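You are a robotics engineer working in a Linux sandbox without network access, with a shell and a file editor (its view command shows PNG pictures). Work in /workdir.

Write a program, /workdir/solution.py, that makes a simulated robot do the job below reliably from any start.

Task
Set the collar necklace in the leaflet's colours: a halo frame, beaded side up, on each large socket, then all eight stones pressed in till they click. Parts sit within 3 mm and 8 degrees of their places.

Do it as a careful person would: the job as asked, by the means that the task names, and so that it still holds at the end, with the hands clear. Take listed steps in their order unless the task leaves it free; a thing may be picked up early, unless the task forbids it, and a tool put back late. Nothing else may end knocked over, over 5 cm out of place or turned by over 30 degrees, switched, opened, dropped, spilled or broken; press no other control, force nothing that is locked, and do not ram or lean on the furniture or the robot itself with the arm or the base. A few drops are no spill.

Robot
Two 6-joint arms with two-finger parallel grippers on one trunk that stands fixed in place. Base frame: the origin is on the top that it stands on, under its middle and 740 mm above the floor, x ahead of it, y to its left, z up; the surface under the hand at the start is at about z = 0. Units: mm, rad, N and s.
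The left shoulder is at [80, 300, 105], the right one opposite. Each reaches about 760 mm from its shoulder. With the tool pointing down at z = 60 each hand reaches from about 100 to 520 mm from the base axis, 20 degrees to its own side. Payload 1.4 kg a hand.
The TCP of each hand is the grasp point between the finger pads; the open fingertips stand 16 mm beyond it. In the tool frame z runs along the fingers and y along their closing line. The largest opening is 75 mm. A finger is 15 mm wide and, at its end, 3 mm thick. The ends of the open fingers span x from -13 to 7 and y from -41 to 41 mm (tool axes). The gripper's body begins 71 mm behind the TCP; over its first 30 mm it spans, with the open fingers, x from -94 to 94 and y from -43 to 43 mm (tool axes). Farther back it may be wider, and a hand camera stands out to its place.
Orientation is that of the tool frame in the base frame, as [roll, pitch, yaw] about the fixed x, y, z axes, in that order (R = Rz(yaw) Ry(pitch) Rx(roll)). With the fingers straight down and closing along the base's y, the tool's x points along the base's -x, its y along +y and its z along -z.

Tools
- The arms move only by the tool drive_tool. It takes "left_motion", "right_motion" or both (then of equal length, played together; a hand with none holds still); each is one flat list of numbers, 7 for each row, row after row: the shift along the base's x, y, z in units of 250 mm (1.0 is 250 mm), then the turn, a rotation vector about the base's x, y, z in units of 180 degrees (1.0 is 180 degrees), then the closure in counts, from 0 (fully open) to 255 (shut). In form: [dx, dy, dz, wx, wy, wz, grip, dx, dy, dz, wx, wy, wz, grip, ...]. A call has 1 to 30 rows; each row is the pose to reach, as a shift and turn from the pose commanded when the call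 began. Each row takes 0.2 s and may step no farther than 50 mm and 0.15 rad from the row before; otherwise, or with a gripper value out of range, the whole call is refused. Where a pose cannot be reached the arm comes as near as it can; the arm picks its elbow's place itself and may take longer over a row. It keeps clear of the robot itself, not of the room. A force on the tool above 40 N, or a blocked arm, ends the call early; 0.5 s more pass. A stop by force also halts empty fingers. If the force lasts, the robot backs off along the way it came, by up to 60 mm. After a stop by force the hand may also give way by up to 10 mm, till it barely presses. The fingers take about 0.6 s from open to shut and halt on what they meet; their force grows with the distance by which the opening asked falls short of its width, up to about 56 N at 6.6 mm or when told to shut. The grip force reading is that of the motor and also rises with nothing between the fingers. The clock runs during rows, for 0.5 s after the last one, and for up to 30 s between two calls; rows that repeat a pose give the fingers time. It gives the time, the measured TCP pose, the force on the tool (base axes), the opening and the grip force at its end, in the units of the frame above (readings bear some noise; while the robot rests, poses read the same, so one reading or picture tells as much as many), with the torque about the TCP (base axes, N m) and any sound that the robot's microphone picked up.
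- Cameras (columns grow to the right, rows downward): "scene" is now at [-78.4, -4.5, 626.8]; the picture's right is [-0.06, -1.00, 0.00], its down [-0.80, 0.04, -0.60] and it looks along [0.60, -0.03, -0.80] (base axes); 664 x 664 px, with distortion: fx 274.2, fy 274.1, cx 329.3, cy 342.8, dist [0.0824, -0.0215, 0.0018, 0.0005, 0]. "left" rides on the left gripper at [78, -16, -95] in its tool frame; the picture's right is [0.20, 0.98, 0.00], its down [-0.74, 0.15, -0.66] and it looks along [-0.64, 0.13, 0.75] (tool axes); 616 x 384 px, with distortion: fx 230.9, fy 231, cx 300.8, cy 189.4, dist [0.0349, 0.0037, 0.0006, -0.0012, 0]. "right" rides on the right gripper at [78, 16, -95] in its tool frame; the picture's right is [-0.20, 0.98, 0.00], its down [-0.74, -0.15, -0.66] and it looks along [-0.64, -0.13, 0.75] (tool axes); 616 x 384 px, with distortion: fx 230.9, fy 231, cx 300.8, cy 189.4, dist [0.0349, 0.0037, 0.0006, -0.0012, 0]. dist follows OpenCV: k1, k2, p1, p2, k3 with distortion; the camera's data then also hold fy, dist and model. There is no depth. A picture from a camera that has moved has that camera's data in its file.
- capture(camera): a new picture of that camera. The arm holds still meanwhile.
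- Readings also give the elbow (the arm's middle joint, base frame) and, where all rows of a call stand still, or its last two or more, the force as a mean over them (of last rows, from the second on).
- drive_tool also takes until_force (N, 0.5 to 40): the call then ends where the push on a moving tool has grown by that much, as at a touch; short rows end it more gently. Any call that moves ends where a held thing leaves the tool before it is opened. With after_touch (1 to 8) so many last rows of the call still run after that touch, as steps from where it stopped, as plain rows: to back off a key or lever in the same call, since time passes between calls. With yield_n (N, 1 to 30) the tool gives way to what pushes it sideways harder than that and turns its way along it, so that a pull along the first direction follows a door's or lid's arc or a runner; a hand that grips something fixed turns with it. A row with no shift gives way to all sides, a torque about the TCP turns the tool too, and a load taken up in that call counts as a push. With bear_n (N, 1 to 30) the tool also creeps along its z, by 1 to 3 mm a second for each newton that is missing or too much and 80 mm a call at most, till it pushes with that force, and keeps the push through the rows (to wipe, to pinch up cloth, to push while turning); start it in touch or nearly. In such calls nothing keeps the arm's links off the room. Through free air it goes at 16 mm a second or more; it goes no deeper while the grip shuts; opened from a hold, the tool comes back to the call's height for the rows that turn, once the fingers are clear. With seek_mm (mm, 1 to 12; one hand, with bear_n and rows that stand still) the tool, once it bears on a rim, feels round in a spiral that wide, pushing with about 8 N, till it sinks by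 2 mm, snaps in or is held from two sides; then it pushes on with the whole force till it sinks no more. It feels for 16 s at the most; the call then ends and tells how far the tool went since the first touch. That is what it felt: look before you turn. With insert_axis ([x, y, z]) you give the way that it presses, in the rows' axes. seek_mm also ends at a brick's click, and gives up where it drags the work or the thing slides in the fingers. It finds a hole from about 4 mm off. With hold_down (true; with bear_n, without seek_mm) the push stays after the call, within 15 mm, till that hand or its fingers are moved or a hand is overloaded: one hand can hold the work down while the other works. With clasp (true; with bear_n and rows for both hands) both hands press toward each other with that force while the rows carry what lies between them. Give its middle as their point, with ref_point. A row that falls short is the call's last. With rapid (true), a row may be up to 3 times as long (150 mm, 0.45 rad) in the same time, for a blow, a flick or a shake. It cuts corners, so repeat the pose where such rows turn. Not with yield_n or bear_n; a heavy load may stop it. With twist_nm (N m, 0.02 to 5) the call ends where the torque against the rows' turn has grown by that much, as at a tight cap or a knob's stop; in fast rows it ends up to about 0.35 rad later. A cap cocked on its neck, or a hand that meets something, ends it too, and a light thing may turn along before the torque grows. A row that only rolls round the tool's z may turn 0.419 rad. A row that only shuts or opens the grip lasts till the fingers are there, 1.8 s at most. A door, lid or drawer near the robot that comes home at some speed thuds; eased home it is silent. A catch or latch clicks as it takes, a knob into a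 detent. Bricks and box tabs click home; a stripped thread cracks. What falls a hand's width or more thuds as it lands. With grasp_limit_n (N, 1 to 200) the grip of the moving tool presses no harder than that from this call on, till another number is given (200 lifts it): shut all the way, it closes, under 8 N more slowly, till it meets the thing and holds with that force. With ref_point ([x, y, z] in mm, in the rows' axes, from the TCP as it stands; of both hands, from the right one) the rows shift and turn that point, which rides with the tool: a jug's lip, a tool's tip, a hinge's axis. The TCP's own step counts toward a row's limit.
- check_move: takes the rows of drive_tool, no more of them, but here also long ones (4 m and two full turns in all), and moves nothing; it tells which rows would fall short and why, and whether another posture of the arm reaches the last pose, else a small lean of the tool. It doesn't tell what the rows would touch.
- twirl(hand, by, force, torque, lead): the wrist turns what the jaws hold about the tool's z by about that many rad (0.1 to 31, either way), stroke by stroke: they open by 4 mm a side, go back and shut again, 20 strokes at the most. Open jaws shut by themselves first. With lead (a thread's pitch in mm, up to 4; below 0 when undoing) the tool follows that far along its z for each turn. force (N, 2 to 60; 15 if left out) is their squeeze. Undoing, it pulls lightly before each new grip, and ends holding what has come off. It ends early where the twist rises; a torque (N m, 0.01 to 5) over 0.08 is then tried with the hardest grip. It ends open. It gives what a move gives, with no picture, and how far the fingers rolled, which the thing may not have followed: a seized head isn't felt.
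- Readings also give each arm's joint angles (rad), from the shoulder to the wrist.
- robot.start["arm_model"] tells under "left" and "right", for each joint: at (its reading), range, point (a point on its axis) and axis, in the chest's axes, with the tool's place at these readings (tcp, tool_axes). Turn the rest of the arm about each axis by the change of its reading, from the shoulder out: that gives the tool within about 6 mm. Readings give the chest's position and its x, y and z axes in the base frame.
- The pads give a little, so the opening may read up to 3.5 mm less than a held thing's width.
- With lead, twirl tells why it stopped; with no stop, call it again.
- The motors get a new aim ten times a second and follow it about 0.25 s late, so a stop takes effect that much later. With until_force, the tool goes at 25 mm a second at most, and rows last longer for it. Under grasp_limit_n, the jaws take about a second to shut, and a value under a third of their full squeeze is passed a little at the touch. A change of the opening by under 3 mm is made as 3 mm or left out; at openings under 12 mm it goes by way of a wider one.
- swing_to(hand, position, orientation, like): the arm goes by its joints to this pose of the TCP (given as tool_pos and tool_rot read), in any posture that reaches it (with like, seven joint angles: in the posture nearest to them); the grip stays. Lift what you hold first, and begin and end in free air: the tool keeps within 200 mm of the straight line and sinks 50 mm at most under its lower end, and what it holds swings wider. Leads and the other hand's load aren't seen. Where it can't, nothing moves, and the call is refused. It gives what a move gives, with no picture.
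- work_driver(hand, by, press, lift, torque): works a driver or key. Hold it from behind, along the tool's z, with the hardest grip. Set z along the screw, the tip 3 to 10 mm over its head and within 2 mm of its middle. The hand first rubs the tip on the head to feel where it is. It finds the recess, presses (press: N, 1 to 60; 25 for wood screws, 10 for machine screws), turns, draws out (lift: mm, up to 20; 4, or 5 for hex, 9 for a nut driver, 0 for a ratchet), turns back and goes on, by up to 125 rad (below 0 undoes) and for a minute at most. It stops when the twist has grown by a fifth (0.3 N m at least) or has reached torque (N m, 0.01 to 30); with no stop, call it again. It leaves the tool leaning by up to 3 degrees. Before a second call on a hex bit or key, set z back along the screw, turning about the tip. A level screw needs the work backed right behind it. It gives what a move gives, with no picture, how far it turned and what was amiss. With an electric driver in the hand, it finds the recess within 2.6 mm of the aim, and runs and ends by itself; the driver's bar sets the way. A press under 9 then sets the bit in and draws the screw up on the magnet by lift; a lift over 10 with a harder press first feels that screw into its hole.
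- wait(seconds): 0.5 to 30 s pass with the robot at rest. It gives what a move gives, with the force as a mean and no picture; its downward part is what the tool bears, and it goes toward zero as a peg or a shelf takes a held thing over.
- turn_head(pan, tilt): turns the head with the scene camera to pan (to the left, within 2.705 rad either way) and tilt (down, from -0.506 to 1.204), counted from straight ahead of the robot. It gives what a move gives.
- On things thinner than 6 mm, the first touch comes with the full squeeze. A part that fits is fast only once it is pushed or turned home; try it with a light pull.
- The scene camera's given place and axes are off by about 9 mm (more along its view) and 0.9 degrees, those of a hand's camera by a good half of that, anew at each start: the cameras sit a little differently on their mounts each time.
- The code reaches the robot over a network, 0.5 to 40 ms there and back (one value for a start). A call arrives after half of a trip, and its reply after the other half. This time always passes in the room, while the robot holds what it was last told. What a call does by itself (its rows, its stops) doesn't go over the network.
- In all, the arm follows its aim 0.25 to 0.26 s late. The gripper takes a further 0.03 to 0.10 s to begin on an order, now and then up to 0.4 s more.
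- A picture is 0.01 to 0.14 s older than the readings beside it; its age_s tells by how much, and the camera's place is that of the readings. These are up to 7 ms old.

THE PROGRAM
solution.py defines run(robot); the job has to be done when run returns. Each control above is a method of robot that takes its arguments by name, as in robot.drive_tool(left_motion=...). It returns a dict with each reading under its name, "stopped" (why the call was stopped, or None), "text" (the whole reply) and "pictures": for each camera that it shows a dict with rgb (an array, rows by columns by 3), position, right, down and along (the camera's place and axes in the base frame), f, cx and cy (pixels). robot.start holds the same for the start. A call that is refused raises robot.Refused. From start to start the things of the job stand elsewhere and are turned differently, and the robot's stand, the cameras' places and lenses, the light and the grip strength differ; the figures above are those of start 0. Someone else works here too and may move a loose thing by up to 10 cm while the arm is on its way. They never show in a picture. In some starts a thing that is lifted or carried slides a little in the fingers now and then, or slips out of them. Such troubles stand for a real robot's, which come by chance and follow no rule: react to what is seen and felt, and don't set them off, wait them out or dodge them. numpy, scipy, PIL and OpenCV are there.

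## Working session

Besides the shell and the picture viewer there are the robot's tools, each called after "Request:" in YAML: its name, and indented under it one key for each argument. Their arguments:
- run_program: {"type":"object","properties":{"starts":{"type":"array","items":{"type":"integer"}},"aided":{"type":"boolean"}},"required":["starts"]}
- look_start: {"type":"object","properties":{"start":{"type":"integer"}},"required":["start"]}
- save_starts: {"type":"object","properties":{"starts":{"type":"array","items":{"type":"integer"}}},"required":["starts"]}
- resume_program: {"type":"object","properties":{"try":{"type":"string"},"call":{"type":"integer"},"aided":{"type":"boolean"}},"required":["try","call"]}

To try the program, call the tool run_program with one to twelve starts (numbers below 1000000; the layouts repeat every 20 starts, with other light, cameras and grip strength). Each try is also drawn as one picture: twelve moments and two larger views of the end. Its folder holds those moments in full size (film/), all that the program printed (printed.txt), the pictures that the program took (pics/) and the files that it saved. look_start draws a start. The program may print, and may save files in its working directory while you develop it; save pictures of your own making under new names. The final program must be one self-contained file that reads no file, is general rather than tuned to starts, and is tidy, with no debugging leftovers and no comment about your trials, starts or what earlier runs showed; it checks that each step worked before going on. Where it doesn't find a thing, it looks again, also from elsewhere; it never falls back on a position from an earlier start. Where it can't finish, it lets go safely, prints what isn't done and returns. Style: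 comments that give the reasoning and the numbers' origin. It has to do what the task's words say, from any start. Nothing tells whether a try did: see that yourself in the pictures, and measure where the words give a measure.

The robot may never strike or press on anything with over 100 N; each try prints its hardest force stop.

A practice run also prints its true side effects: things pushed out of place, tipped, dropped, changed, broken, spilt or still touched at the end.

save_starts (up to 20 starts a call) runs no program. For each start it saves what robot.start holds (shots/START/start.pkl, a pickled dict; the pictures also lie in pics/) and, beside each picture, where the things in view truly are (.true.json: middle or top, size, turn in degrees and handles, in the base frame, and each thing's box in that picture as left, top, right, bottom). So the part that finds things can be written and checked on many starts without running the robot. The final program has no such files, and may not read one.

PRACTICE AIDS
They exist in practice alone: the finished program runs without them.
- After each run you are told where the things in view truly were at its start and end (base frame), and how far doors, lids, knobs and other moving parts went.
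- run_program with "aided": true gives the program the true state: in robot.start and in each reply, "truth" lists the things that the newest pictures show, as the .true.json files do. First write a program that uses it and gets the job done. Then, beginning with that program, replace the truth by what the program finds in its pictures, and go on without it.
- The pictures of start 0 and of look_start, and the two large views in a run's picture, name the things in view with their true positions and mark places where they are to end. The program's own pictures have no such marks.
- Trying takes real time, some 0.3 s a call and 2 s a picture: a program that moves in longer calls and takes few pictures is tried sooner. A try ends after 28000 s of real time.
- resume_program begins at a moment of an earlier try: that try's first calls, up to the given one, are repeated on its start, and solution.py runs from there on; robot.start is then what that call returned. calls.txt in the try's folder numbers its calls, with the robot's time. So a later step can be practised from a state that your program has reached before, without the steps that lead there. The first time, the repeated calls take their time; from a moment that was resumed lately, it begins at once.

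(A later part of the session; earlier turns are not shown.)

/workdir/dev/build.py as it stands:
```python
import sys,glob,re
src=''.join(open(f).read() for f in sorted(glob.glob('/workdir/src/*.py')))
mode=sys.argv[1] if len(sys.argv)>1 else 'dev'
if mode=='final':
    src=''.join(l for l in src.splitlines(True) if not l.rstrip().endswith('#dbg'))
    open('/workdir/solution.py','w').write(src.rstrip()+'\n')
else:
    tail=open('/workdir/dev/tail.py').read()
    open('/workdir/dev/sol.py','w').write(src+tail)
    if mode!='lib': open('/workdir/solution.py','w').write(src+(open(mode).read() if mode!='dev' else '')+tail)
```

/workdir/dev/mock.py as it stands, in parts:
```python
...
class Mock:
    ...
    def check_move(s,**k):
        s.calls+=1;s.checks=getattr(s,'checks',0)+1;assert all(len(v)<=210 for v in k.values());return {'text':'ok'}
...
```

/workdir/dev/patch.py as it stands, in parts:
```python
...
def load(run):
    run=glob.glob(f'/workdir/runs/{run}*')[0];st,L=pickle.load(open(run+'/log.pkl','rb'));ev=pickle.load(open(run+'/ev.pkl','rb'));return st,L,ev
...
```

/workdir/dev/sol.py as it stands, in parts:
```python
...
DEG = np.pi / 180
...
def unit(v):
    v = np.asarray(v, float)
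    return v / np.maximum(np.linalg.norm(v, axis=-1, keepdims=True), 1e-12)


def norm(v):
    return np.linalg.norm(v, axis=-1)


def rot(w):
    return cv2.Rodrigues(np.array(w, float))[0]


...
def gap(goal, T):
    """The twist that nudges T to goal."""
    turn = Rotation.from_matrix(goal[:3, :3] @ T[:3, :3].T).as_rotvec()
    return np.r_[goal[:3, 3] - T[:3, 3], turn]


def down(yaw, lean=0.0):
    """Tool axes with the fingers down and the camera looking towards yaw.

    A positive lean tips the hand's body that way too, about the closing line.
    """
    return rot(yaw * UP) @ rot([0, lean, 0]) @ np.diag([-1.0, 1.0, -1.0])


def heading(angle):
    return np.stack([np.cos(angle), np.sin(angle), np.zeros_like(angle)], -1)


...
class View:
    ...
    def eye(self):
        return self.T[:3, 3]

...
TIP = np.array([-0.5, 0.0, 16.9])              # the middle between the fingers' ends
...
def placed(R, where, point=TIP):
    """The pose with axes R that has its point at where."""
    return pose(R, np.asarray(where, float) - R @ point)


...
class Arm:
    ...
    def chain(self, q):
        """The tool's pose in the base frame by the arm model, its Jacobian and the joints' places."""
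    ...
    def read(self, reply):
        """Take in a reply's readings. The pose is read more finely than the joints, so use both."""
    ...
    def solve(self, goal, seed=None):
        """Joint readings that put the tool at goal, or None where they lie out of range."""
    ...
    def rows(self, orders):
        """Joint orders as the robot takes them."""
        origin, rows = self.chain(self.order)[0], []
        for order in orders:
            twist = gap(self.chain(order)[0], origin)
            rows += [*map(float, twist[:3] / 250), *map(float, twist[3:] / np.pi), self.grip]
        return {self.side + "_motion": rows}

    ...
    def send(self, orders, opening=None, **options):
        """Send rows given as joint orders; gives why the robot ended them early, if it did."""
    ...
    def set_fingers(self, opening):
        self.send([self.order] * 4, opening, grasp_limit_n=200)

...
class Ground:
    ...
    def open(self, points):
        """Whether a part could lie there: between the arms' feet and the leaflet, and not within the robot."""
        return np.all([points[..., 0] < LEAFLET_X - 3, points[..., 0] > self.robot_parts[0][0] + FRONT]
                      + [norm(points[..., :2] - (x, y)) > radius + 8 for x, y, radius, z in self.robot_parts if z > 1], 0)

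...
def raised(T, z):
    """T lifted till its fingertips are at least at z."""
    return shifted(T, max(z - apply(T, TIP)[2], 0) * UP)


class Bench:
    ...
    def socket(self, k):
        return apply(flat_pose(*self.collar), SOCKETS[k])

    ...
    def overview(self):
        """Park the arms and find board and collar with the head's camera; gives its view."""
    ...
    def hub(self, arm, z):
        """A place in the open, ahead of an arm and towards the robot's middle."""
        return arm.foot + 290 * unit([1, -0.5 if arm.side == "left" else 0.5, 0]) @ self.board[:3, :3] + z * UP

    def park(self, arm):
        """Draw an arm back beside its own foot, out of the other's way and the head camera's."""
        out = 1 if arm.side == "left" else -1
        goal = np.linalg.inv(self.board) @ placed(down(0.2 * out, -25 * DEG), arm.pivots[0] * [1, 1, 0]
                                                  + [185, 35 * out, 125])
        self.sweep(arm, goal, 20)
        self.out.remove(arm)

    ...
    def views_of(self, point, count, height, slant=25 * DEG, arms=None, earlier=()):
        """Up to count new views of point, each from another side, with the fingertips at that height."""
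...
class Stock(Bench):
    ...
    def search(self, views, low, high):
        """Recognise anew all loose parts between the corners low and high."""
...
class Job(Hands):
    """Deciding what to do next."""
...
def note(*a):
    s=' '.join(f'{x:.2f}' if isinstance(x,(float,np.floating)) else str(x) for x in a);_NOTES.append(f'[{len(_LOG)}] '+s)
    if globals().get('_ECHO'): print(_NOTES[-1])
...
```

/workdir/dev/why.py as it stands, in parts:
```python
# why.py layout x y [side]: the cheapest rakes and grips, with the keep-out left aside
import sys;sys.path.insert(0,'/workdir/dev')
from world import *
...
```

```bash
cd /workdir && cat > dev/exp17.py <<'EOF'
def run(robot):
    job=Job(robot);job.overview();arm=job.arms[1]
    job.views_of(job.socket(2),3,55,arms=[arm]);job.views_of(np.array([-120,-60,10.]),2,45,arms=[arm])
    job.park(arm);arm.set_fingers(0)
    def chk(path,unwrap):
        rows=np.reshape(arm.rows(path)['right_motion'],(-1,7))
        if unwrap:
            for i in range(1,len(rows)):
                w=rows[i,3:6];o=w*(1-2/norm(w))
                if norm(o-rows[i-1,3:6])<norm(w-rows[i-1,3:6]): rows[i,3:6]=o
        try: r=robot.check_move(right_motion=[float(x) if i%7<6 else int(x) for i,x in enumerate(rows.ravel())])
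        except Exception as e: return str(e)[:100]
        t=str(r.get('right hand would fall short','ok'))
        m=re.search(r'row (\d+): (.*?); short by ([\d.]+)',t)
        return ('%2s:%-3d%s'%(m[1],float(m[3]),m[2][:8]) if m else '  ok  ')+' w%.2f'%rows[-1,5]
    for mid in ([-130,-40,20.],[-165,-98.6,8.],[-153.8,-104.3,8.]):
      note(mid)
      for roll in (0,26):
        for yaw in (140,155,175,190):
          s=''
          for lean in (0,20):
            way=heading(90*DEG)
            R=rot(roll*DEG*heading(yaw*DEG))@down(yaw*DEG,lean*DEG)
            T=placed(R,np.array(mid)-9*way,TIP+[2,0,0])
            goals=placed(down(0),job.hub(arm,90)),raised(T,60),T
            p=[arm.solve(g) for g in goals]
            if any(q is None for q in p): s+=' noik ';continue
            A=[(arm.q+p[0])/2,p[0],(p[0]+p[1])/2]+list(np.linspace(p[1],p[2],9))
            B=[(arm.q+p[0])/2]+list(np.linspace(p[0],p[1],9)[:-1])+list(np.linspace(p[1],p[2],9))
            s+=' || '+chk(A,0)+' | '+chk(A,1)+' | '+chk(B,0)
          note('roll %3d yaw %3d'%(roll,yaw),s)
EOF
python3 dev/build.py dev/exp17.py
```

```text
(no output)
```

Request:
run_program:
  starts: [357]
  aided: true

```text
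start 357: the program ran to its end; ended at 50 s after 178 calls; force stops 0; side effects: none; picture: runs/050_start357/film.png
truly, at the start (base frame, mm): gold halo frame middle [287.0, 33.0, 17.0], turned -90.0 degrees; black halo frame middle [287.0, 89.0, 17.0], turned -90.0 degrees; gold halo frame middle [287.0, -293.0, 17.0], turned -90.0 degrees; black halo frame middle [287.0, -237.0, 17.0], turned -90.0 degrees; gold halo frame middle [231.0, 89.0, 17.0], turned -90.0 degrees; teal snap stone middle [337.0, -302.0, 15.0], turned 149.0 degrees; pink snap stone middle [269.0, -22.0, 15.0], turned 65.0 degrees; purple snap stone middle [410.0, -64.0, 19.0], turned 59.0 degrees; pink snap stone middle [131.0, -101.0, 15.0], turned -96.0 degrees; teal snap stone middle [197.0, -130.0, 17.0], turned 40.0 degrees; white mini snap middle [217.0, -83.0, 15.0], turned 120.0 degrees; red mini snap middle [114.0, -207.0, 5.0], turned 65.0 degrees; white mini snap middle [291.0, -149.0, 14.0], turned 31.0 degrees; necklace leaflet middle [537.0, -102.0, 133.0], turned -90.0 degrees; necklace project board middle [267.0, -102.0, 9.0], turned -90.0 degrees; collar necklace middle [263.0, -102.0, 11.0], turned -90.0 degrees
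truly, at the end (base frame, mm): gold halo frame middle [287.0, 33.0, 17.0], turned -90.0 degrees; black halo frame middle [287.0, 89.0, 17.0], turned -90.0 degrees; gold halo frame middle [287.0, -293.0, 17.0], turned -90.0 degrees; black halo frame middle [287.0, -237.0, 17.0], turned -90.0 degrees; gold halo frame middle [231.0, 89.0, 17.0], turned -90.0 degrees; teal snap stone middle [337.0, -302.0, 15.0], turned 149.0 degrees; pink snap stone middle [269.0, -22.0, 15.0], turned 65.0 degrees; purple snap stone middle [410.0, -64.0, 19.0], turned 59.0 degrees; pink snap stone middle [131.0, -101.0, 15.0], turned -96.0 degrees; teal snap stone middle [197.0, -130.0, 17.0], turned 40.0 degrees; white mini snap middle [217.0, -83.0, 15.0], turned 120.0 degrees; red mini snap middle [114.0, -207.0, 5.0], turned 65.0 degrees; white mini snap middle [291.0, -149.0, 14.0], turned 31.0 degrees; collar necklace middle [263.0, -102.0, 11.0], turned -90.0 degrees; necklace project board middle [267.0, -102.0, 9.0], turned -90.0 degrees; necklace leaflet middle [537.0, -102.0, 133.0], turned -90.0 degrees
calls 178 real s 53 cpu 4
```

```bash
cd /workdir && tail -n 27 runs/050_start357/notes.txt | cut -d' ' -f2- | cut -c1-260
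```

```text
[-130, -40, 20.0]
roll   0 yaw 140  ||   ok   w0.82 |   ok   w0.82 |   ok   w0.82 ||   ok   w0.79 |   ok   w0.79 |   ok   w0.79
roll   0 yaw 155  ||   ok   w0.90 |   ok   w0.90 |   ok   w0.90 ||   ok   w0.86 |   ok   w0.86 |   ok   w0.86
roll   0 yaw 175  ||  4:38 joint 6  w-0.95 |   ok   w1.01 | 10:11 joint 6  w-0.95 ||  4:33 joint 6  w-0.91 |   ok   w0.96 | 10:8  joint 6  w-0.91
roll   0 yaw 190  ||  4:35 joint 6  w-0.87 |   ok   w1.09 | 10:18 the arm  w-0.87 ||  4:30 joint 6  w-0.83 |   ok   w1.03 | 10:14 the arm  w-0.83
roll  26 yaw 140  ||   ok   w0.84 |   ok   w0.84 |   ok   w0.84 ||   ok   w0.83 |   ok   w0.83 |   ok   w0.83
roll  26 yaw 155  ||   ok   w0.92 |   ok   w0.92 |   ok   w0.92 ||   ok   w0.90 |   ok   w0.90 |   ok   w0.90
roll  26 yaw 175  ||  4:40 joint 6  w-0.91 |   ok   w1.02 | 10:11 joint 6  w-0.91 ||  4:34 joint 6  w-0.84 | 11:7  the arm  w0.99 | 10:8  joint 6  w-0.84
roll  26 yaw 190  ||  4:37 joint 6  w-0.83 |   ok   w1.09 |  9:9  joint 6  w-0.83 ||  4:32 joint 6  w-0.77 |  7:4  the arm  w1.06 |  9:8  joint 6  w-0.77
[-165, -98.6, 8.0]
roll   0 yaw 140  ||  5:5  the arm  w0.83 |  5:5  the arm  w0.83 | 11:5  the arm  w0.83 ||  4:6  the arm  w0.79 |  4:6  the arm  w0.79 | 10:5  the arm  w0.79
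roll   0 yaw 155  ||  5:5  the arm  w0.91 |  5:5  the arm  w0.91 | 11:5  the arm  w0.91 ||  4:6  the arm  w0.87 |  4:6  the arm  w0.87 | 10:5  the arm  w0.87
roll   0 yaw 175  ||  4:44 joint 6  w-0.95 |  5:5  the arm  w1.01 | 10:19 the arm  w-0.95 ||  4:41 joint 6  w-0.91 |  4:5  the arm  w0.96 | 10:13 the arm  w-0.91
roll   0 yaw 190  ||  4:40 joint 6  w-0.87 |  5:6  the arm  w1.09 | 10:19 the arm  w-0.87 ||  4:34 joint 6  w-0.83 |  4:9  the arm  w1.03 | 10:13 the arm  w-0.83
roll  26 yaw 140  ||  5:5  the arm  w0.84 |  5:5  the arm  w0.84 | 11:5  the arm  w0.84 ||  4:4  the arm  w0.83 |  4:4  the arm  w0.83 | 10:5  the arm  w0.83
roll  26 yaw 155  ||  5:5  the arm  w0.92 |  5:5  the arm  w0.92 | 11:6  the arm  w0.92 ||  4:7  the arm  w0.90 |  4:7  the arm  w0.90 | 10:7  the arm  w0.90
roll  26 yaw 175  ||  4:47 joint 6  w-0.91 |  5:6  the arm  w1.02 | 10:17 the arm  w-0.91 ||  4:44 joint 6  w-0.84 |  4:8  the arm  w0.99 | 10:13 the arm  w-0.84
roll  26 yaw 190  ||  4:43 joint 6  w-0.83 |  5:6  the arm  w1.09 |  9:11 joint 6  w-0.83 ||  4:38 joint 6  w-0.77 |  4:11 the arm  w1.06 |  9:9  joint 6  w-0.77
[-153.8, -104.3, 8.0]
roll   0 yaw 140  ||  5:4  the arm  w0.82 |  5:4  the arm  w0.82 | 11:4  the arm  w0.82 ||  5:8  the arm  w0.79 |  5:8  the arm  w0.79 | 10:4  the arm  w0.79
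roll   0 yaw 155  ||  5:4  the arm  w0.91 |  5:4  the arm  w0.91 | 11:5  the arm  w0.91 ||  4:5  the arm  w0.87 |  4:5  the arm  w0.87 | 10:4  the arm  w0.87
roll   0 yaw 175  ||  4:40 joint 6  w-0.95 |  5:5  the arm  w1.01 | 10:19 the arm  w-0.95 ||  4:37 joint 6  w-0.91 |  4:5  the arm  w0.96 | 10:13 the arm  w-0.91
roll   0 yaw 190  ||  4:36 joint 6  w-0.87 |  4:4  the arm  w1.09 | 10:19 the arm  w-0.87 ||  4:31 joint 6  w-0.83 |  4:13 the arm  w1.03 | 10:13 the arm  w-0.83
roll  26 yaw 140  ||  6:9  the arm  w0.84 |  6:9  the arm  w0.84 | 12:9  the arm  w0.84 ||  5:7  the arm  w0.83 |  5:7  the arm  w0.83 | 11:7  the arm  w0.83
roll  26 yaw 155  ||  5:4  the arm  w0.92 |  5:4  the arm  w0.92 | 11:5  the arm  w0.92 ||  5:8  the arm  w0.90 |  5:8  the arm  w0.90 | 10:4  the arm  w0.90
roll  26 yaw 175  ||  4:44 joint 6  w-0.91 |  5:6  the arm  w1.02 | 10:16 the arm  w-0.91 ||  4:40 joint 6  w-0.84 |  4:5  the arm  w0.99 | 10:12 the arm  w-0.84
roll  26 yaw 190  ||  4:40 joint 6  w-0.83 |  5:6  the arm  w1.09 |  9:10 joint 6  w-0.83 ||  4:35 joint 6  w-0.77 |  4:7  the arm  w1.06 |  9:13 the arm  w-0.77
```

```bash
cd /workdir && cat runs/0[1-3]*/printed.txt | grep -i setback | sed -E 's/[0-9.]+/N/g; s/(teal|pink|purple|white|red|gold|black|overturned) //; s/(left|right) //' | sort | uniq -c | sort -rn | head -30
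python3 - <<'EOF'
import sys;sys.path.insert(0,'/workdir/dev');from ed import *
sub(A,"""        origin, rows = self.chain(self.order)[0], []
        for order in orders:
            twist = gap(self.chain(order)[0], origin)
            rows += [*map(float, twist[:3] / 250), *map(float, twist[3:] / np.pi), self.grip]
""","""        origin, rows, turn = self.chain(self.order)[0], [], np.zeros(3)
        for order in orders:
            twist = gap(self.chain(order)[0], origin)
            # The robot goes straight from one rotation vector to the next, so they must not flip at half a turn.
            turn = min((twist[3:], twist[3:] - 2 * np.pi * unit(twist[3:])), key=lambda w: norm(w - turn))
            rows += [*map(float, twist[:3] / 250), *map(float, turn / np.pi), self.grip]
""")
EOF
python3 - <<'EOF'
import pickle,glob,numpy as np
n=0
for r in sorted(glob.glob('/workdir/runs/038*')+glob.glob('/workdir/runs/036*')):
    st,L=pickle.load(open(r+'/log.pkl','rb'))
    for i,(name,k,c) in enumerate(L):
        if name in('drive_tool',):
            m=np.reshape(k.get('left_motion') or k.get('right_motion'),(-1,7))
            d=np.linalg.norm(np.diff(m[:,3:6],axis=0),axis=1)
            if len(d) and d.max()>0.15/np.pi*1.0:
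                n+=1
                if d.max()>.5 or n<5: print(r[-12:],i,len(m),d.argmax(),(d.max()*np.pi).round(2),c['stopped'],[x for x in c if 'reach' in x],c['time_s']-[x[2]['time_s'] for x in L[:i] if 'time_s' in x[2]][-1])
print(n)
EOF
```

```text
     59 Setback: the hand ends N mm short of its goal; it was held backN
     56 Setback: no hand can get at the mini stoneN
     54 Setback: the hand can't reach where it should goN
     25 Setback: the large stone isn't where it wasN
     21 Setback: the hand stays N mm off its aimN
     20 Setback: the mini stone isn't where it wasN
     16 Setback: there is no room to set the frame downN
     15 Setback: the hand finds no free wayN
     12 Setback: the hand was stopped: stopped in row N (right hand): the arm was blocked (arm near the robot's body); the commanded pose is now the measuoneN
      8 Setback: the hand meets something N mm over its aimN
      8 Setback: the hand has no room at socket N
      7 Setback: a part is missingN
      6 Setback: the hand was stopped: stopped in row N (right hand): the force on the tool passed its limit at N N (the readings are from after the stop); the commanded pose is now the measuoneN
      3 Setback: the mini stone isn't between the fingersN
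      3 Setback: the large stone doesn't find socket N
      3 Setback: the hand was stopped: stopped in row N (left hand): the arm was blocked (hand on something outside); the commanded pose is now the measuoneN
      2 Setback: the large stone doesn't click into socket N
      2 Setback: the hand ends N mm short of its goal; stopped in row N (right hand): the force on the tool passed its limit at N N (the readings are from after the stop) (hand on the robot's body); the commanded pose is now the measuoneN
      2 Setback: the frame doesn't lie on socket N
      2 Setback: the frame doesn't find socket N
      1 Setback: the mini stone doesn't find socket N
      1 Setback: the large stone has moved at the touchN
      1 Setback: the hand was stopped: stopped in row N (right hand): the arm was blocked; the commanded pose is now the measuoneN
      1 Setback: the hand was stopped: stopped in row N (left hand): the force on the tool passed its limit at N N (the readings are from after the stop); the commanded pose is now the measuoneN
      1 Setback: the hand ends N mm short of its goal; stopped in row N (right hand): the force on the tool passed its limit at N N (the readings are from after the stop); the commanded pose is now the measuoneN
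      1 Setback: the hand ends N mm short of its goal; stopped in row N (right hand): the arm was blocked (hand on the robot's body); the commanded pose is now the measuoneN
      1 Setback: the hand ends N mm short of its goal; stopped in row N (right hand): the arm was blocked (arm near the robot's body); the commanded pose is now the measuoneN
      1 Setback: the frame isn't where it wasN
      1 Setback: the frame doesn't go down over socket N
036_start290 1295 30 28 6.19 None [] 6.900000000000091
1
```

```bash
cd /workdir && python3 - <<'EOF'
s=open('dev/exp16.py').read()
s=s.replace("job=Job(robot);job.overview()\n","""job=Job(robot);a=job.arms[0];q=a.q.copy();e=np.eye(6)[5]
    a.send([q-e*1.7]);a.send([q+e*1.75]);note('roll',a.q-q,_LOG[-1][1]['left_motion'][-4:-1],a.reply['stopped']);a.send([q]*2);job.overview()
""")
open('dev/exp18.py','w').write(s)
EOF
python3 dev/build.py dev/exp18.py
```

```text
(no output)
```

Request:
run_program:
  starts: [357,317,397]
  aided: true

```text
start 357: the program ran to its end; ended at 3 s after 2 calls; force stops 0; side effects: none; picture: runs/051_start357/film.png
truly, at the start (base frame, mm): gold halo frame middle [287.0, 33.0, 17.0], turned -90.0 degrees; black halo frame middle [287.0, 89.0, 17.0], turned -90.0 degrees; gold halo frame middle [287.0, -293.0, 17.0], turned -90.0 degrees; black halo frame middle [287.0, -237.0, 17.0], turned -90.0 degrees; gold halo frame middle [231.0, 89.0, 17.0], turned -90.0 degrees; teal snap stone middle [337.0, -302.0, 15.0], turned 149.0 degrees; pink snap stone middle [269.0, -22.0, 15.0], turned 65.0 degrees; purple snap stone middle [410.0, -64.0, 19.0], turned 59.0 degrees; pink snap stone middle [131.0, -101.0, 15.0], turned -96.0 degrees; teal snap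 stone middle [197.0, -130.0, 17.0], turned 40.0 degrees; white mini snap middle [217.0, -83.0, 15.0], turned 120.0 degrees; red mini snap middle [114.0, -207.0, 5.0], turned 65.0 degrees; white mini snap middle [291.0, -149.0, 14.0], turned 31.0 degrees; necklace leaflet middle [537.0, -102.0, 133.0], turned -90.0 degrees; necklace project board middle [267.0, -102.0, 9.0], turned -90.0 degrees; collar necklace middle [263.0, -102.0, 11.0], turned -90.0 degrees
truly, at the end (base frame, mm): gold halo frame middle [287.0, 33.0, 17.0], turned -90.0 degrees; black halo frame middle [287.0, 89.0, 17.0], turned -90.0 degrees; gold halo frame middle [287.0, -293.0, 17.0], turned -90.0 degrees; black halo frame middle [287.0, -237.0, 17.0], turned -90.0 degrees; gold halo frame middle [231.0, 89.0, 17.0], turned -90.0 degrees; teal snap stone middle [337.0, -302.0, 15.0], turned 149.0 degrees; pink snap stone middle [269.0, -22.0, 15.0], turned 65.0 degrees; purple snap stone middle [410.0, -64.0, 19.0], turned 59.0 degrees; pink snap stone middle [131.0, -101.0, 15.0], turned -96.0 degrees; teal snap stone middle [197.0, -130.0, 17.0], turned 40.0 degrees; white mini snap middle [217.0, -83.0, 15.0], turned 120.0 degrees; red mini snap middle [114.0, -207.0, 5.0], turned 65.0 degrees; white mini snap middle [291.0, -149.0, 14.0], turned 31.0 degrees; necklace leaflet middle [537.0, -102.0, 133.0], turned -90.0 degrees; necklace project board middle [267.0, -102.0, 9.0], turned -90.0 degrees; collar necklace middle [263.0, -102.0, 11.0], turned -90.0 degrees
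Traceback (most recent call last):
  File "solution.py", line 2490, in run
    try: _run(_Spy(robot))
         ~~~~^^^^^^^^^^^^^
  File "solution.py", line 2450, in run
    a.send([q-e*1.7]);a.send([q+e*1.75]);note('roll',a.q-q,_LOG[-1][1]['left_motion'][-4:-1],a.reply['stopped']);a.send([q]*2);job.overview()
                      ~~~~~~^^^^^^^^^^^^
  File "solution.py", line 562, in send
    self.read(self.robot.drive_tool(**self.rows(batch), **options))
              ~~~~~~~~~~~~~~~~~~~~~^^^^^^^^^^^^^^^^^^^^^^^^^^^^^^^
  File "solution.py", line 2482, in f
    r=getattr(s._r,n)(**k);c=dict(r)
Refused: row 1 steps farther than a row can; nothing moved

calls 1 real s 1 cpu 0

start 317: the program ran to its end; ended at 3 s after 2 calls; force stops 0; side effects: none; picture: runs/051_start317/film.png
truly, at the start (base frame, mm): gold halo frame middle [287.0, 33.0, 17.0], turned -90.0 degrees; black halo frame middle [287.0, 89.0, 17.0], turned -90.0 degrees; gold halo frame middle [287.0, -293.0, 17.0], turned -90.0 degrees; black halo frame middle [287.0, -237.0, 17.0], turned -90.0 degrees; gold halo frame middle [231.0, 89.0, 17.0], turned -90.0 degrees; teal snap stone middle [337.0, -302.0, 15.0], turned 149.0 degrees; pink snap stone middle [269.0, -22.0, 15.0], turned 65.0 degrees; purple snap stone middle [410.0, -64.0, 19.0], turned 59.0 degrees; pink snap stone middle [131.0, -101.0, 15.0], turned -96.0 degrees; teal snap stone middle [197.0, -130.0, 17.0], turned 40.0 degrees; white mini snap middle [217.0, -83.0, 15.0], turned 120.0 degrees; red mini snap middle [114.0, -207.0, 5.0], turned 65.0 degrees; necklace leaflet middle [537.0, -102.0, 133.0], turned -90.0 degrees; necklace project board middle [267.0, -102.0, 9.0], turned -90.0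 degrees; collar necklace middle [263.0, -102.0, 11.0], turned -90.0 degrees
truly, at the end (base frame, mm): gold halo frame middle [287.0, 33.0, 17.0], turned -90.0 degrees; black halo frame middle [287.0, 89.0, 17.0], turned -90.0 degrees; gold halo frame middle [287.0, -293.0, 17.0], turned -90.0 degrees; black halo frame middle [287.0, -237.0, 17.0], turned -90.0 degrees; gold halo frame middle [231.0, 89.0, 17.0], turned -90.0 degrees; teal snap stone middle [337.0, -302.0, 15.0], turned 149.0 degrees; pink snap stone middle [269.0, -22.0, 15.0], turned 65.0 degrees; purple snap stone middle [410.0, -64.0, 19.0], turned 59.0 degrees; pink snap stone middle [131.0, -101.0, 15.0], turned -96.0 degrees; teal snap stone middle [197.0, -130.0, 17.0], turned 40.0 degrees; white mini snap middle [217.0, -83.0, 15.0], turned 120.0 degrees; red mini snap middle [114.0, -207.0, 5.0], turned 65.0 degrees; necklace leaflet middle [537.0, -102.0, 133.0], turned -90.0 degrees; necklace project board middle [267.0, -102.0, 9.0], turned -90.0 degrees; collar necklace middle [263.0, -102.0, 11.0], turned -90.0 degrees
Traceback (most recent call last):
  File "solution.py", line 2490, in run
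    try: _run(_Spy(robot))
         ~~~~^^^^^^^^^^^^^
  File "solution.py", line 2450, in run
    a.send([q-e*1.7]);a.send([q+e*1.75]);note('roll',a.q-q,_LOG[-1][1]['left_motion'][-4:-1],a.reply['stopped']);a.send([q]*2);job.overview()
                      ~~~~~~^^^^^^^^^^^^
  File "solution.py", line 562, in send
    self.read(self.robot.drive_tool(**self.rows(batch), **options))
              ~~~~~~~~~~~~~~~~~~~~~^^^^^^^^^^^^^^^^^^^^^^^^^^^^^^^
  File "solution.py", line 2482, in f
    r=getattr(s._r,n)(**k);c=dict(r)
Refused: row 1 steps farther than a row can; nothing moved

calls 1 real s 1 cpu 0

start 397: the program ran to its end; ended at 3 s after 2 calls; force stops 0; side effects: none; picture: runs/051_start397/film.png
truly, at the start (base frame, mm): gold halo frame middle [287.0, 33.0, 17.0], turned -90.0 degrees; black halo frame middle [287.0, 89.0, 17.0], turned -90.0 degrees; gold halo frame middle [287.0, -293.0, 17.0], turned -90.0 degrees; black halo frame middle [287.0, -237.0, 17.0], turned -90.0 degrees; gold halo frame middle [231.0, 89.0, 17.0], turned -90.0 degrees; teal snap stone middle [337.0, -302.0, 15.0], turned 149.0 degrees; pink snap stone middle [269.0, -22.0, 15.0], turned 65.0 degrees; purple snap stone middle [410.0, -64.0, 19.0], turned 59.0 degrees; pink snap stone middle [131.0, -101.0, 15.0], turned -96.0 degrees; teal snap stone middle [197.0, -130.0, 17.0], turned 40.0 degrees; white mini snap middle [217.0, -83.0, 15.0], turned 120.0 degrees; red mini snap middle [114.0, -207.0, 5.0], turned 65.0 degrees; necklace leaflet middle [537.0, -102.0, 133.0], turned -90.0 degrees; necklace project board middle [267.0, -102.0, 9.0], turned -90.0 degrees; collar necklace middle [263.0, -102.0, 11.0], turned -90.0 degrees
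truly, at the end (base frame, mm): gold halo frame middle [287.0, 33.0, 17.0], turned -90.0 degrees; black halo frame middle [287.0, 89.0, 17.0], turned -90.0 degrees; gold halo frame middle [287.0, -293.0, 17.0], turned -90.0 degrees; black halo frame middle [287.0, -237.0, 17.0], turned -90.0 degrees; gold halo frame middle [231.0, 89.0, 17.0], turned -90.0 degrees; teal snap stone middle [337.0, -302.0, 15.0], turned 149.0 degrees; pink snap stone middle [269.0, -22.0, 15.0], turned 65.0 degrees; purple snap stone middle [410.0, -64.0, 19.0], turned 59.0 degrees; pink snap stone middle [131.0, -101.0, 15.0], turned -96.0 degrees; teal snap stone middle [197.0, -130.0, 17.0], turned 40.0 degrees; white mini snap middle [217.0, -83.0, 15.0], turned 120.0 degrees; red mini snap middle [114.0, -207.0, 5.0], turned 65.0 degrees; necklace leaflet middle [537.0, -102.0, 133.0], turned -90.0 degrees; necklace project board middle [267.0, -102.0, 9.0], turned -90.0 degrees; collar necklace middle [263.0, -102.0, 11.0], turned -90.0 degrees
Traceback (most recent call last):
  File "solution.py", line 2490, in run
    try: _run(_Spy(robot))
         ~~~~^^^^^^^^^^^^^
  File "solution.py", line 2450, in run
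    a.send([q-e*1.7]);a.send([q+e*1.75]);note('roll',a.q-q,_LOG[-1][1]['left_motion'][-4:-1],a.reply['stopped']);a.send([q]*2);job.overview()
                      ~~~~~~^^^^^^^^^^^^
  File "solution.py", line 562, in send
    self.read(self.robot.drive_tool(**self.rows(batch), **options))
              ~~~~~~~~~~~~~~~~~~~~~^^^^^^^^^^^^^^^^^^^^^^^^^^^^^^^
  File "solution.py", line 2482, in f
    r=getattr(s._r,n)(**k);c=dict(r)
Refused: row 1 steps farther than a row can; nothing moved

calls 1 real s 1 cpu 0
```

```bash
cd /workdir && for s in 357 317 397; do echo == $s; grep -E "roll|handle|rake|raking|truth|!!|grip|steer|down|pinch" runs/051_start$s/notes.txt | cut -c1-150 | head -n 50; done
```

```text
== 357
    a.send([q-e*1.7]);a.send([q+e*1.75]);note('roll',a.q-q,_LOG[-1][1]['left_motion'][-4:-1],a.reply['stopped']);a.send([q]*2);job.overview()
== 317
    a.send([q-e*1.7]);a.send([q+e*1.75]);note('roll',a.q-q,_LOG[-1][1]['left_motion'][-4:-1],a.reply['stopped']);a.send([q]*2);job.overview()
== 397
    a.send([q-e*1.7]);a.send([q+e*1.75]);note('roll',a.q-q,_LOG[-1][1]['left_motion'][-4:-1],a.reply['stopped']);a.send([q]*2);job.overview()
```

```bash
cd /workdir && sed -i 's/a.send(\[q+e\*1.75\])/a.send([q,q+e*1.75])/' dev/exp18.py && python3 dev/build.py dev/exp18.py
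```

```text
(no output)
```

Request:
run_program:
  starts: [357,317,397]
  aided: true

```text
start 357: the program ran to its end; ended at 351 s after 1181 calls; force stops 0; side effects: none; picture: runs/052_start357/film.png
truly, at the start (base frame, mm): gold halo frame middle [287.0, 33.0, 17.0], turned -90.0 degrees; black halo frame middle [287.0, 89.0, 17.0], turned -90.0 degrees; gold halo frame middle [287.0, -293.0, 17.0], turned -90.0 degrees; black halo frame middle [287.0, -237.0, 17.0], turned -90.0 degrees; gold halo frame middle [231.0, 89.0, 17.0], turned -90.0 degrees; teal snap stone middle [337.0, -302.0, 15.0], turned 149.0 degrees; pink snap stone middle [269.0, -22.0, 15.0], turned 65.0 degrees; purple snap stone middle [410.0, -64.0, 19.0], turned 59.0 degrees; pink snap stone middle [131.0, -101.0, 15.0], turned -96.0 degrees; teal snap stone middle [197.0, -130.0, 17.0], turned 40.0 degrees; white mini snap middle [217.0, -83.0, 15.0], turned 120.0 degrees; red mini snap middle [114.0, -207.0, 5.0], turned 65.0 degrees; white mini snap middle [291.0, -149.0, 14.0], turned 31.0 degrees; necklace leaflet middle [537.0, -102.0, 133.0], turned -90.0 degrees; necklace project board middle [267.0, -102.0, 9.0], turned -90.0 degrees; collar necklace middle [263.0, -102.0, 11.0], turned -90.0 degrees
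truly, at the end (base frame, mm): gold halo frame middle [287.0, 33.0, 17.0], turned -90.0 degrees; black halo frame middle [287.0, 89.0, 17.0], turned -90.0 degrees; gold halo frame middle [287.0, -293.0, 17.0], turned -90.0 degrees; black halo frame middle [287.0, -237.0, 17.0], turned -90.0 degrees; gold halo frame middle [231.0, 89.0, 17.0], turned -90.0 degrees; teal snap stone middle [337.0, -302.0, 15.0], turned 149.0 degrees; pink snap stone middle [269.0, -22.0, 15.0], turned 65.0 degrees; purple snap stone middle [410.0, -64.0, 19.0], turned 59.0 degrees; pink snap stone middle [131.0, -101.0, 15.0], turned -96.0 degrees; teal snap stone middle [197.0, -130.0, 17.0], turned 40.0 degrees; white mini snap middle [217.0, -83.0, 15.0], turned 120.0 degrees; red mini snap middle [297.0, -113.0, 14.0], turned 134.0 degrees; white mini snap middle [291.0, -149.0, 14.0], turned 31.0 degrees; collar necklace middle [263.0, -102.0, 11.0], turned -90.0 degrees; necklace project board middle [267.0, -102.0, 9.0], turned -90.0 degrees; necklace leaflet middle [537.0, -102.0, 133.0], turned -90.0 degrees
Setback: the right hand ends 20 mm short of its goal; the robot keeps it off itself.
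calls 1181 real s 394 cpu 85

start 317: the program ran to its end; ended at 320 s after 1086 calls; force stops 0; side effects: none; picture: runs/052_start317/film.png
truly, at the start (base frame, mm): gold halo frame middle [287.0, 33.0, 17.0], turned -90.0 degrees; black halo frame middle [287.0, 89.0, 17.0], turned -90.0 degrees; gold halo frame middle [287.0, -293.0, 17.0], turned -90.0 degrees; black halo frame middle [287.0, -237.0, 17.0], turned -90.0 degrees; gold halo frame middle [231.0, 89.0, 17.0], turned -90.0 degrees; teal snap stone middle [337.0, -302.0, 15.0], turned 149.0 degrees; pink snap stone middle [269.0, -22.0, 15.0], turned 65.0 degrees; purple snap stone middle [410.0, -64.0, 19.0], turned 59.0 degrees; pink snap stone middle [131.0, -101.0, 15.0], turned -96.0 degrees; teal snap stone middle [197.0, -130.0, 17.0], turned 40.0 degrees; white mini snap middle [217.0, -83.0, 15.0], turned 120.0 degrees; red mini snap middle [114.0, -207.0, 5.0], turned 65.0 degrees; necklace leaflet middle [537.0, -102.0, 133.0], turned -90.0 degrees; necklace project board middle [267.0, -102.0, 9.0], turned -90.0 degrees; collar necklace middle [263.0, -102.0, 11.0], turned -90.0 degrees
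truly, at the end (base frame, mm): gold halo frame middle [287.0, 33.0, 17.0], turned -90.0 degrees; black halo frame middle [287.0, 89.0, 17.0], turned -90.0 degrees; gold halo frame middle [287.0, -293.0, 17.0], turned -90.0 degrees; black halo frame middle [287.0, -237.0, 17.0], turned -90.0 degrees; gold halo frame middle [231.0, 89.0, 17.0], turned -90.0 degrees; teal snap stone middle [337.0, -302.0, 15.0], turned 149.0 degrees; pink snap stone middle [269.0, -22.0, 15.0], turned 65.0 degrees; purple snap stone middle [410.0, -64.0, 19.0], turned 59.0 degrees; pink snap stone middle [131.0, -101.0, 15.0], turned -96.0 degrees; teal snap stone middle [197.0, -130.0, 17.0], turned 40.0 degrees; white mini snap middle [217.0, -83.0, 15.0], turned 119.0 degrees; red mini snap middle [295.0, -112.0, 14.0], turned 131.0 degrees; white mini snap middle [291.0, -149.0, 14.0], turned 31.0 degrees; collar necklace middle [263.0, -102.0, 11.0], turned -90.0 degrees; necklace project board middle [267.0, -102.0, 9.0], turned -90.0 degrees; necklace leaflet middle [537.0, -102.0, 133.0], turned -90.0 degrees
Setback: the right hand ends 20 mm short of its goal; the robot keeps it off itself.
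calls 1086 real s 361 cpu 75

start 397: the program ran to its end; ended at 506 s after 728 calls; force stops 0; side effects: none; picture: runs/052_start397/film.png
truly, at the start (base frame, mm): gold halo frame middle [287.0, 33.0, 17.0], turned -90.0 degrees; black halo frame middle [287.0, 89.0, 17.0], turned -90.0 degrees; gold halo frame middle [287.0, -293.0, 17.0], turned -90.0 degrees; black halo frame middle [287.0, -237.0, 17.0], turned -90.0 degrees; gold halo frame middle [231.0, 89.0, 17.0], turned -90.0 degrees; teal snap stone middle [337.0, -302.0, 15.0], turned 149.0 degrees; pink snap stone middle [269.0, -22.0, 15.0], turned 65.0 degrees; purple snap stone middle [410.0, -64.0, 19.0], turned 59.0 degrees; pink snap stone middle [131.0, -101.0, 15.0], turned -96.0 degrees; teal snap stone middle [197.0, -130.0, 17.0], turned 40.0 degrees; white mini snap middle [217.0, -83.0, 15.0], turned 120.0 degrees; red mini snap middle [114.0, -207.0, 5.0], turned 65.0 degrees; necklace leaflet middle [537.0, -102.0, 133.0], turned -90.0 degrees; necklace project board middle [267.0, -102.0, 9.0], turned -90.0 degrees; collar necklace middle [263.0, -102.0, 11.0], turned -90.0 degrees
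truly, at the end (base frame, mm): gold halo frame middle [287.0, 33.0, 17.0], turned -90.0 degrees; black halo frame middle [287.0, 89.0, 17.0], turned -90.0 degrees; gold halo frame middle [287.0, -293.0, 17.0], turned -90.0 degrees; black halo frame middle [287.0, -237.0, 17.0], turned -90.0 degrees; gold halo frame middle [231.0, 89.0, 17.0], turned -90.0 degrees; teal snap stone middle [337.0, -302.0, 15.0], turned 149.0 degrees; pink snap stone middle [269.0, -22.0, 15.0], turned 65.0 degrees; purple snap stone middle [410.0, -64.0, 19.0], turned 59.0 degrees; pink snap stone middle [131.0, -101.0, 15.0], turned -96.0 degrees; teal snap stone middle [197.0, -130.0, 17.0], turned 40.0 degrees; white mini snap middle [217.0, -83.0, 15.0], turned 119.0 degrees; red mini snap middle [288.0, -111.0, 13.0], turned -79.0 degrees; white mini snap middle [291.0, -149.0, 14.0], turned 31.0 degrees; collar necklace middle [263.0, -102.0, 11.0], turned -90.0 degrees; necklace project board middle [267.0, -102.0, 9.0], turned -90.0 degrees; necklace leaflet middle [537.0, -102.0, 133.0], turned -90.0 degrees
calls 728 real s 441 cpu 138
```

```bash
cd /workdir && for s in 357 317 397; do echo == $s; grep -E "roll|handle|rake|raking|truth|!!|grip|steer|down|pinch" runs/052_start$s/notes.txt | cut -c1-150 | head -n 50; done
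```

```text
== 357
[2] roll [ 0.    0.    0.01 -0.   -0.    1.74] [0.011131818322058265, 0.00937626481107163, 1.0980726554203788] None
[65] == handle red mini stone [-153.93 -104.76    7.99] 40.03 -> None
[65] grip red mini stone inf None
[556] rake? 17.16 inf
[556] rake right [-158.57 -109.38   10.56] [0. 1. 0.] [-0.4  -0.05 -0.92] 0
[561] truth [([114.0, -207.0, 5.0], 35)]
[561] !!  the right hand ends 20 mm short of its goal; the robot keeps it off itself
[596] == handle red mini stone [-153.87 -104.66    7.95] 39.82 -> None
[596] grip red mini stone inf None
[1110] rake? 20.37 inf
[1110] rake right [-158.47 -109.13   10.56] [0. 1. 0.] [-0.4  -0.05 -0.92] 0
[1116] steer 2 [ 0.01 -0.64  0.56]
[1118] raking [-0.02  0.11  1.22]
[1120] raking [-3.07 -2.8  -1.8 ]
[1122] raking [-1.68 -0.98 -1.14]
[1124] raking [-0.79 -2.26 -0.24]
[1126] raking [-0.13 -0.89  0.07]
[1127] truth [([103.0, -162.0, 5.0], 34)]
[1143] == handle red mini stone [-165.09  -58.71    7.96] 35.00 -> None
[1148] grip red mini stone 4.38 ('right', 130, 0, 1.2, 2.2, 9)
[1153] steer 1 [ 0.14  0.05 -3.  ]
[1158] steer 2 [-0.17  0.32  0.08]
[1159] pinch [-0.34 -0.15 -0.11]
[1163] down [ 30. -10.   8.] 1.88 -34.12 0.00
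[1172] steer 5 [ 0.14 -0.12  1.38]
[1178] truth [([297.0, -113.0, 14.0], 0)]
== 317
[2] roll [-0.    0.   -0.   -0.   -0.    1.74] [0.011059877074816031, 0.009472663183475427, 1.09807255501366] None
[61] == handle red mini stone [-154.   -104.91    7.96] 39.72 -> None
[61] grip red mini stone inf None
[516] rake? 17.27 inf
[516] rake right [-158.87 -109.58    8.89] [0. 1. 0.] [-0.25 -0.13 -0.96] 0
[521] truth [([114.0, -207.0, 5.0], 35)]
[521] !!  the right hand ends 20 mm short of its goal; the robot keeps it off itself
[553] == handle red mini stone [-154.13 -104.24    8.53] 36.46 -> None
[553] grip red mini stone inf None
[1010] rake? 18.05 inf
[1010] rake right [-157.98 -109.28   10.56] [-0.17  0.98  0.  ] [-0.39 -0.12 -0.92] 0
[1016] steer 2 [-0.21 -0.79 -0.14]
[1018] raking [ 0.28 -0.28  0.85]
[1020] raking [-2.3  -1.68 -1.81]
[1022] raking [ 0.42 -0.51 -1.29]
[1024] raking [-1.36 -1.58 -0.33]
[1026] raking [-0.63 -0.43 -0.1 ]
[1027] truth [([92.0, -158.0, 5.0], 34)]
[1046] == handle red mini stone [-176.45  -54.95    7.97] 35.00 -> None
[1052] grip red mini stone 5.09 ('right', 125, 0, 1.2, 2.2, 9)
[1058] steer 2 [0.04 1.14 0.53]
[1066] steer 5 [0.55 0.17 0.19]
[1067] pinch [ 0.06 -0.63 -0.33]
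[1071] down [ 30. -10.   8.] 1.98 -35.84 0.00
[1077] steer 2 [0.25 0.01 0.51]
[1083] truth [([295.0, -112.0, 14.0], 0)]
== 397
[2] roll [-0.    0.    0.01 -0.   -0.    1.74] [0.010357379430329078, 0.009397286073342606, 1.098080053551979] None
[67] == handle red mini stone [-153.99 -104.19    8.5 ] 37.54 -> None
[67] grip red mini stone inf None
[483] rake? 16.28 inf
[483] rake right [-157.8  -109.27   10.56] [-0.17  0.98  0.  ] [-0.39 -0.12 -0.92] 0
[489] steer 2 [ 0.46 -0.25 -0.67]
[491] raking [ 0.97 -0.52  0.75]
[493] raking [-2.65 -2.14 -1.74]
[495] raking [-0.63 -1.31 -1.64]
[497] raking [-0.36 -0.75 -0.3 ]
[499] raking [ 0.62 -0.76 -0.2 ]
[500] truth [([115.0, -169.0, 5.0], 35)]
[526] == handle red mini stone [-152.79  -65.12    9.83] 33.08 -> None
[535] grip red mini stone 14.01 ('right', 0, 0, -1.5, 0.6, 9)
[538] rake? 10.46 11.61
[538] rake right [-161.35  -80.25    3.17] [-0.34  0.94  0.  ] [-0.02 -0.22 -0.97] 0
[544] steer 2 [-0.32 -1.18  0.41]
[546] raking [-0.23  0.73  0.21]
[548] raking [-0.71 -3.87 -1.2 ]
[550] raking [-1.18 -2.44 -1.21]
[552] raking [ 1.51 -0.14 -1.42]
[554] raking [ 0.45 -1.09 -0.44]
[555] truth [([115.0, -162.0, 5.0], 34)]
[574] == handle red mini stone [-151.81  -58.49    8.94] 34.03 -> None
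[578] grip red mini stone 13.69 ('right', 175, -10, 3.5, 1.0, 9)
[594] rake? 11.16 11.29
[594] rake right [-154.67  -74.86    3.89] [-0.5   0.87  0.  ] [ 0.36 -0.18 -0.92] 0
[603] steer 3 [ 0.16 -0.79 -0.92]
[605] raking [-1.39  0.8  -0.69]
[607] raking [ 3.67 -9.34 -0.52]
[609] raking [-0.52 -3.55 -0.95]
[611] raking [ 1.05 -1.61 -0.82]
[613] raking [-0.53  1.67 -0.6 ]
[614] truth [([115.0, -162.0, 5.0], 34)]
[639] == handle red mini stone [-152.02  -58.35    8.7 ] 37.84 -> None
[645] grip red mini stone 14.55 ('right', 175, -10, 3.5, 1.1, 9)
[655] rake? 11.35 12.02
[655] rake right [-156.85  -73.55    4.39] [-0.17  0.98  0.  ] [-0.23 -0.17 -0.96] 0
[663] steer 3 [-0.11 -0.78 -0.36]
[665] raking [-0.16 -0.14 -0.79]
[667] raking [-1.62 -3.72 -1.27]
[669] raking [-1.03 -2.35 -0.03]
[671] raking [ 0.22 -1.76 -0.77]
[673] raking [ 0.62 -0.24  0.32]
[674] truth [([115.0, -120.0, 5.0], 34)]
[692] == handle red mini stone [-152.05  -16.73    9.06] 28.04 -> None
[693] grip red mini stone 12.56 ('right', -175, 0, 3.5, 1.0, 9)
[693] rake? inf 10.16
[698] steer 1 [ 0.48  0.16 -0.38]
[708] steer 6 [ 0.25 -0.4  -0.12]
```

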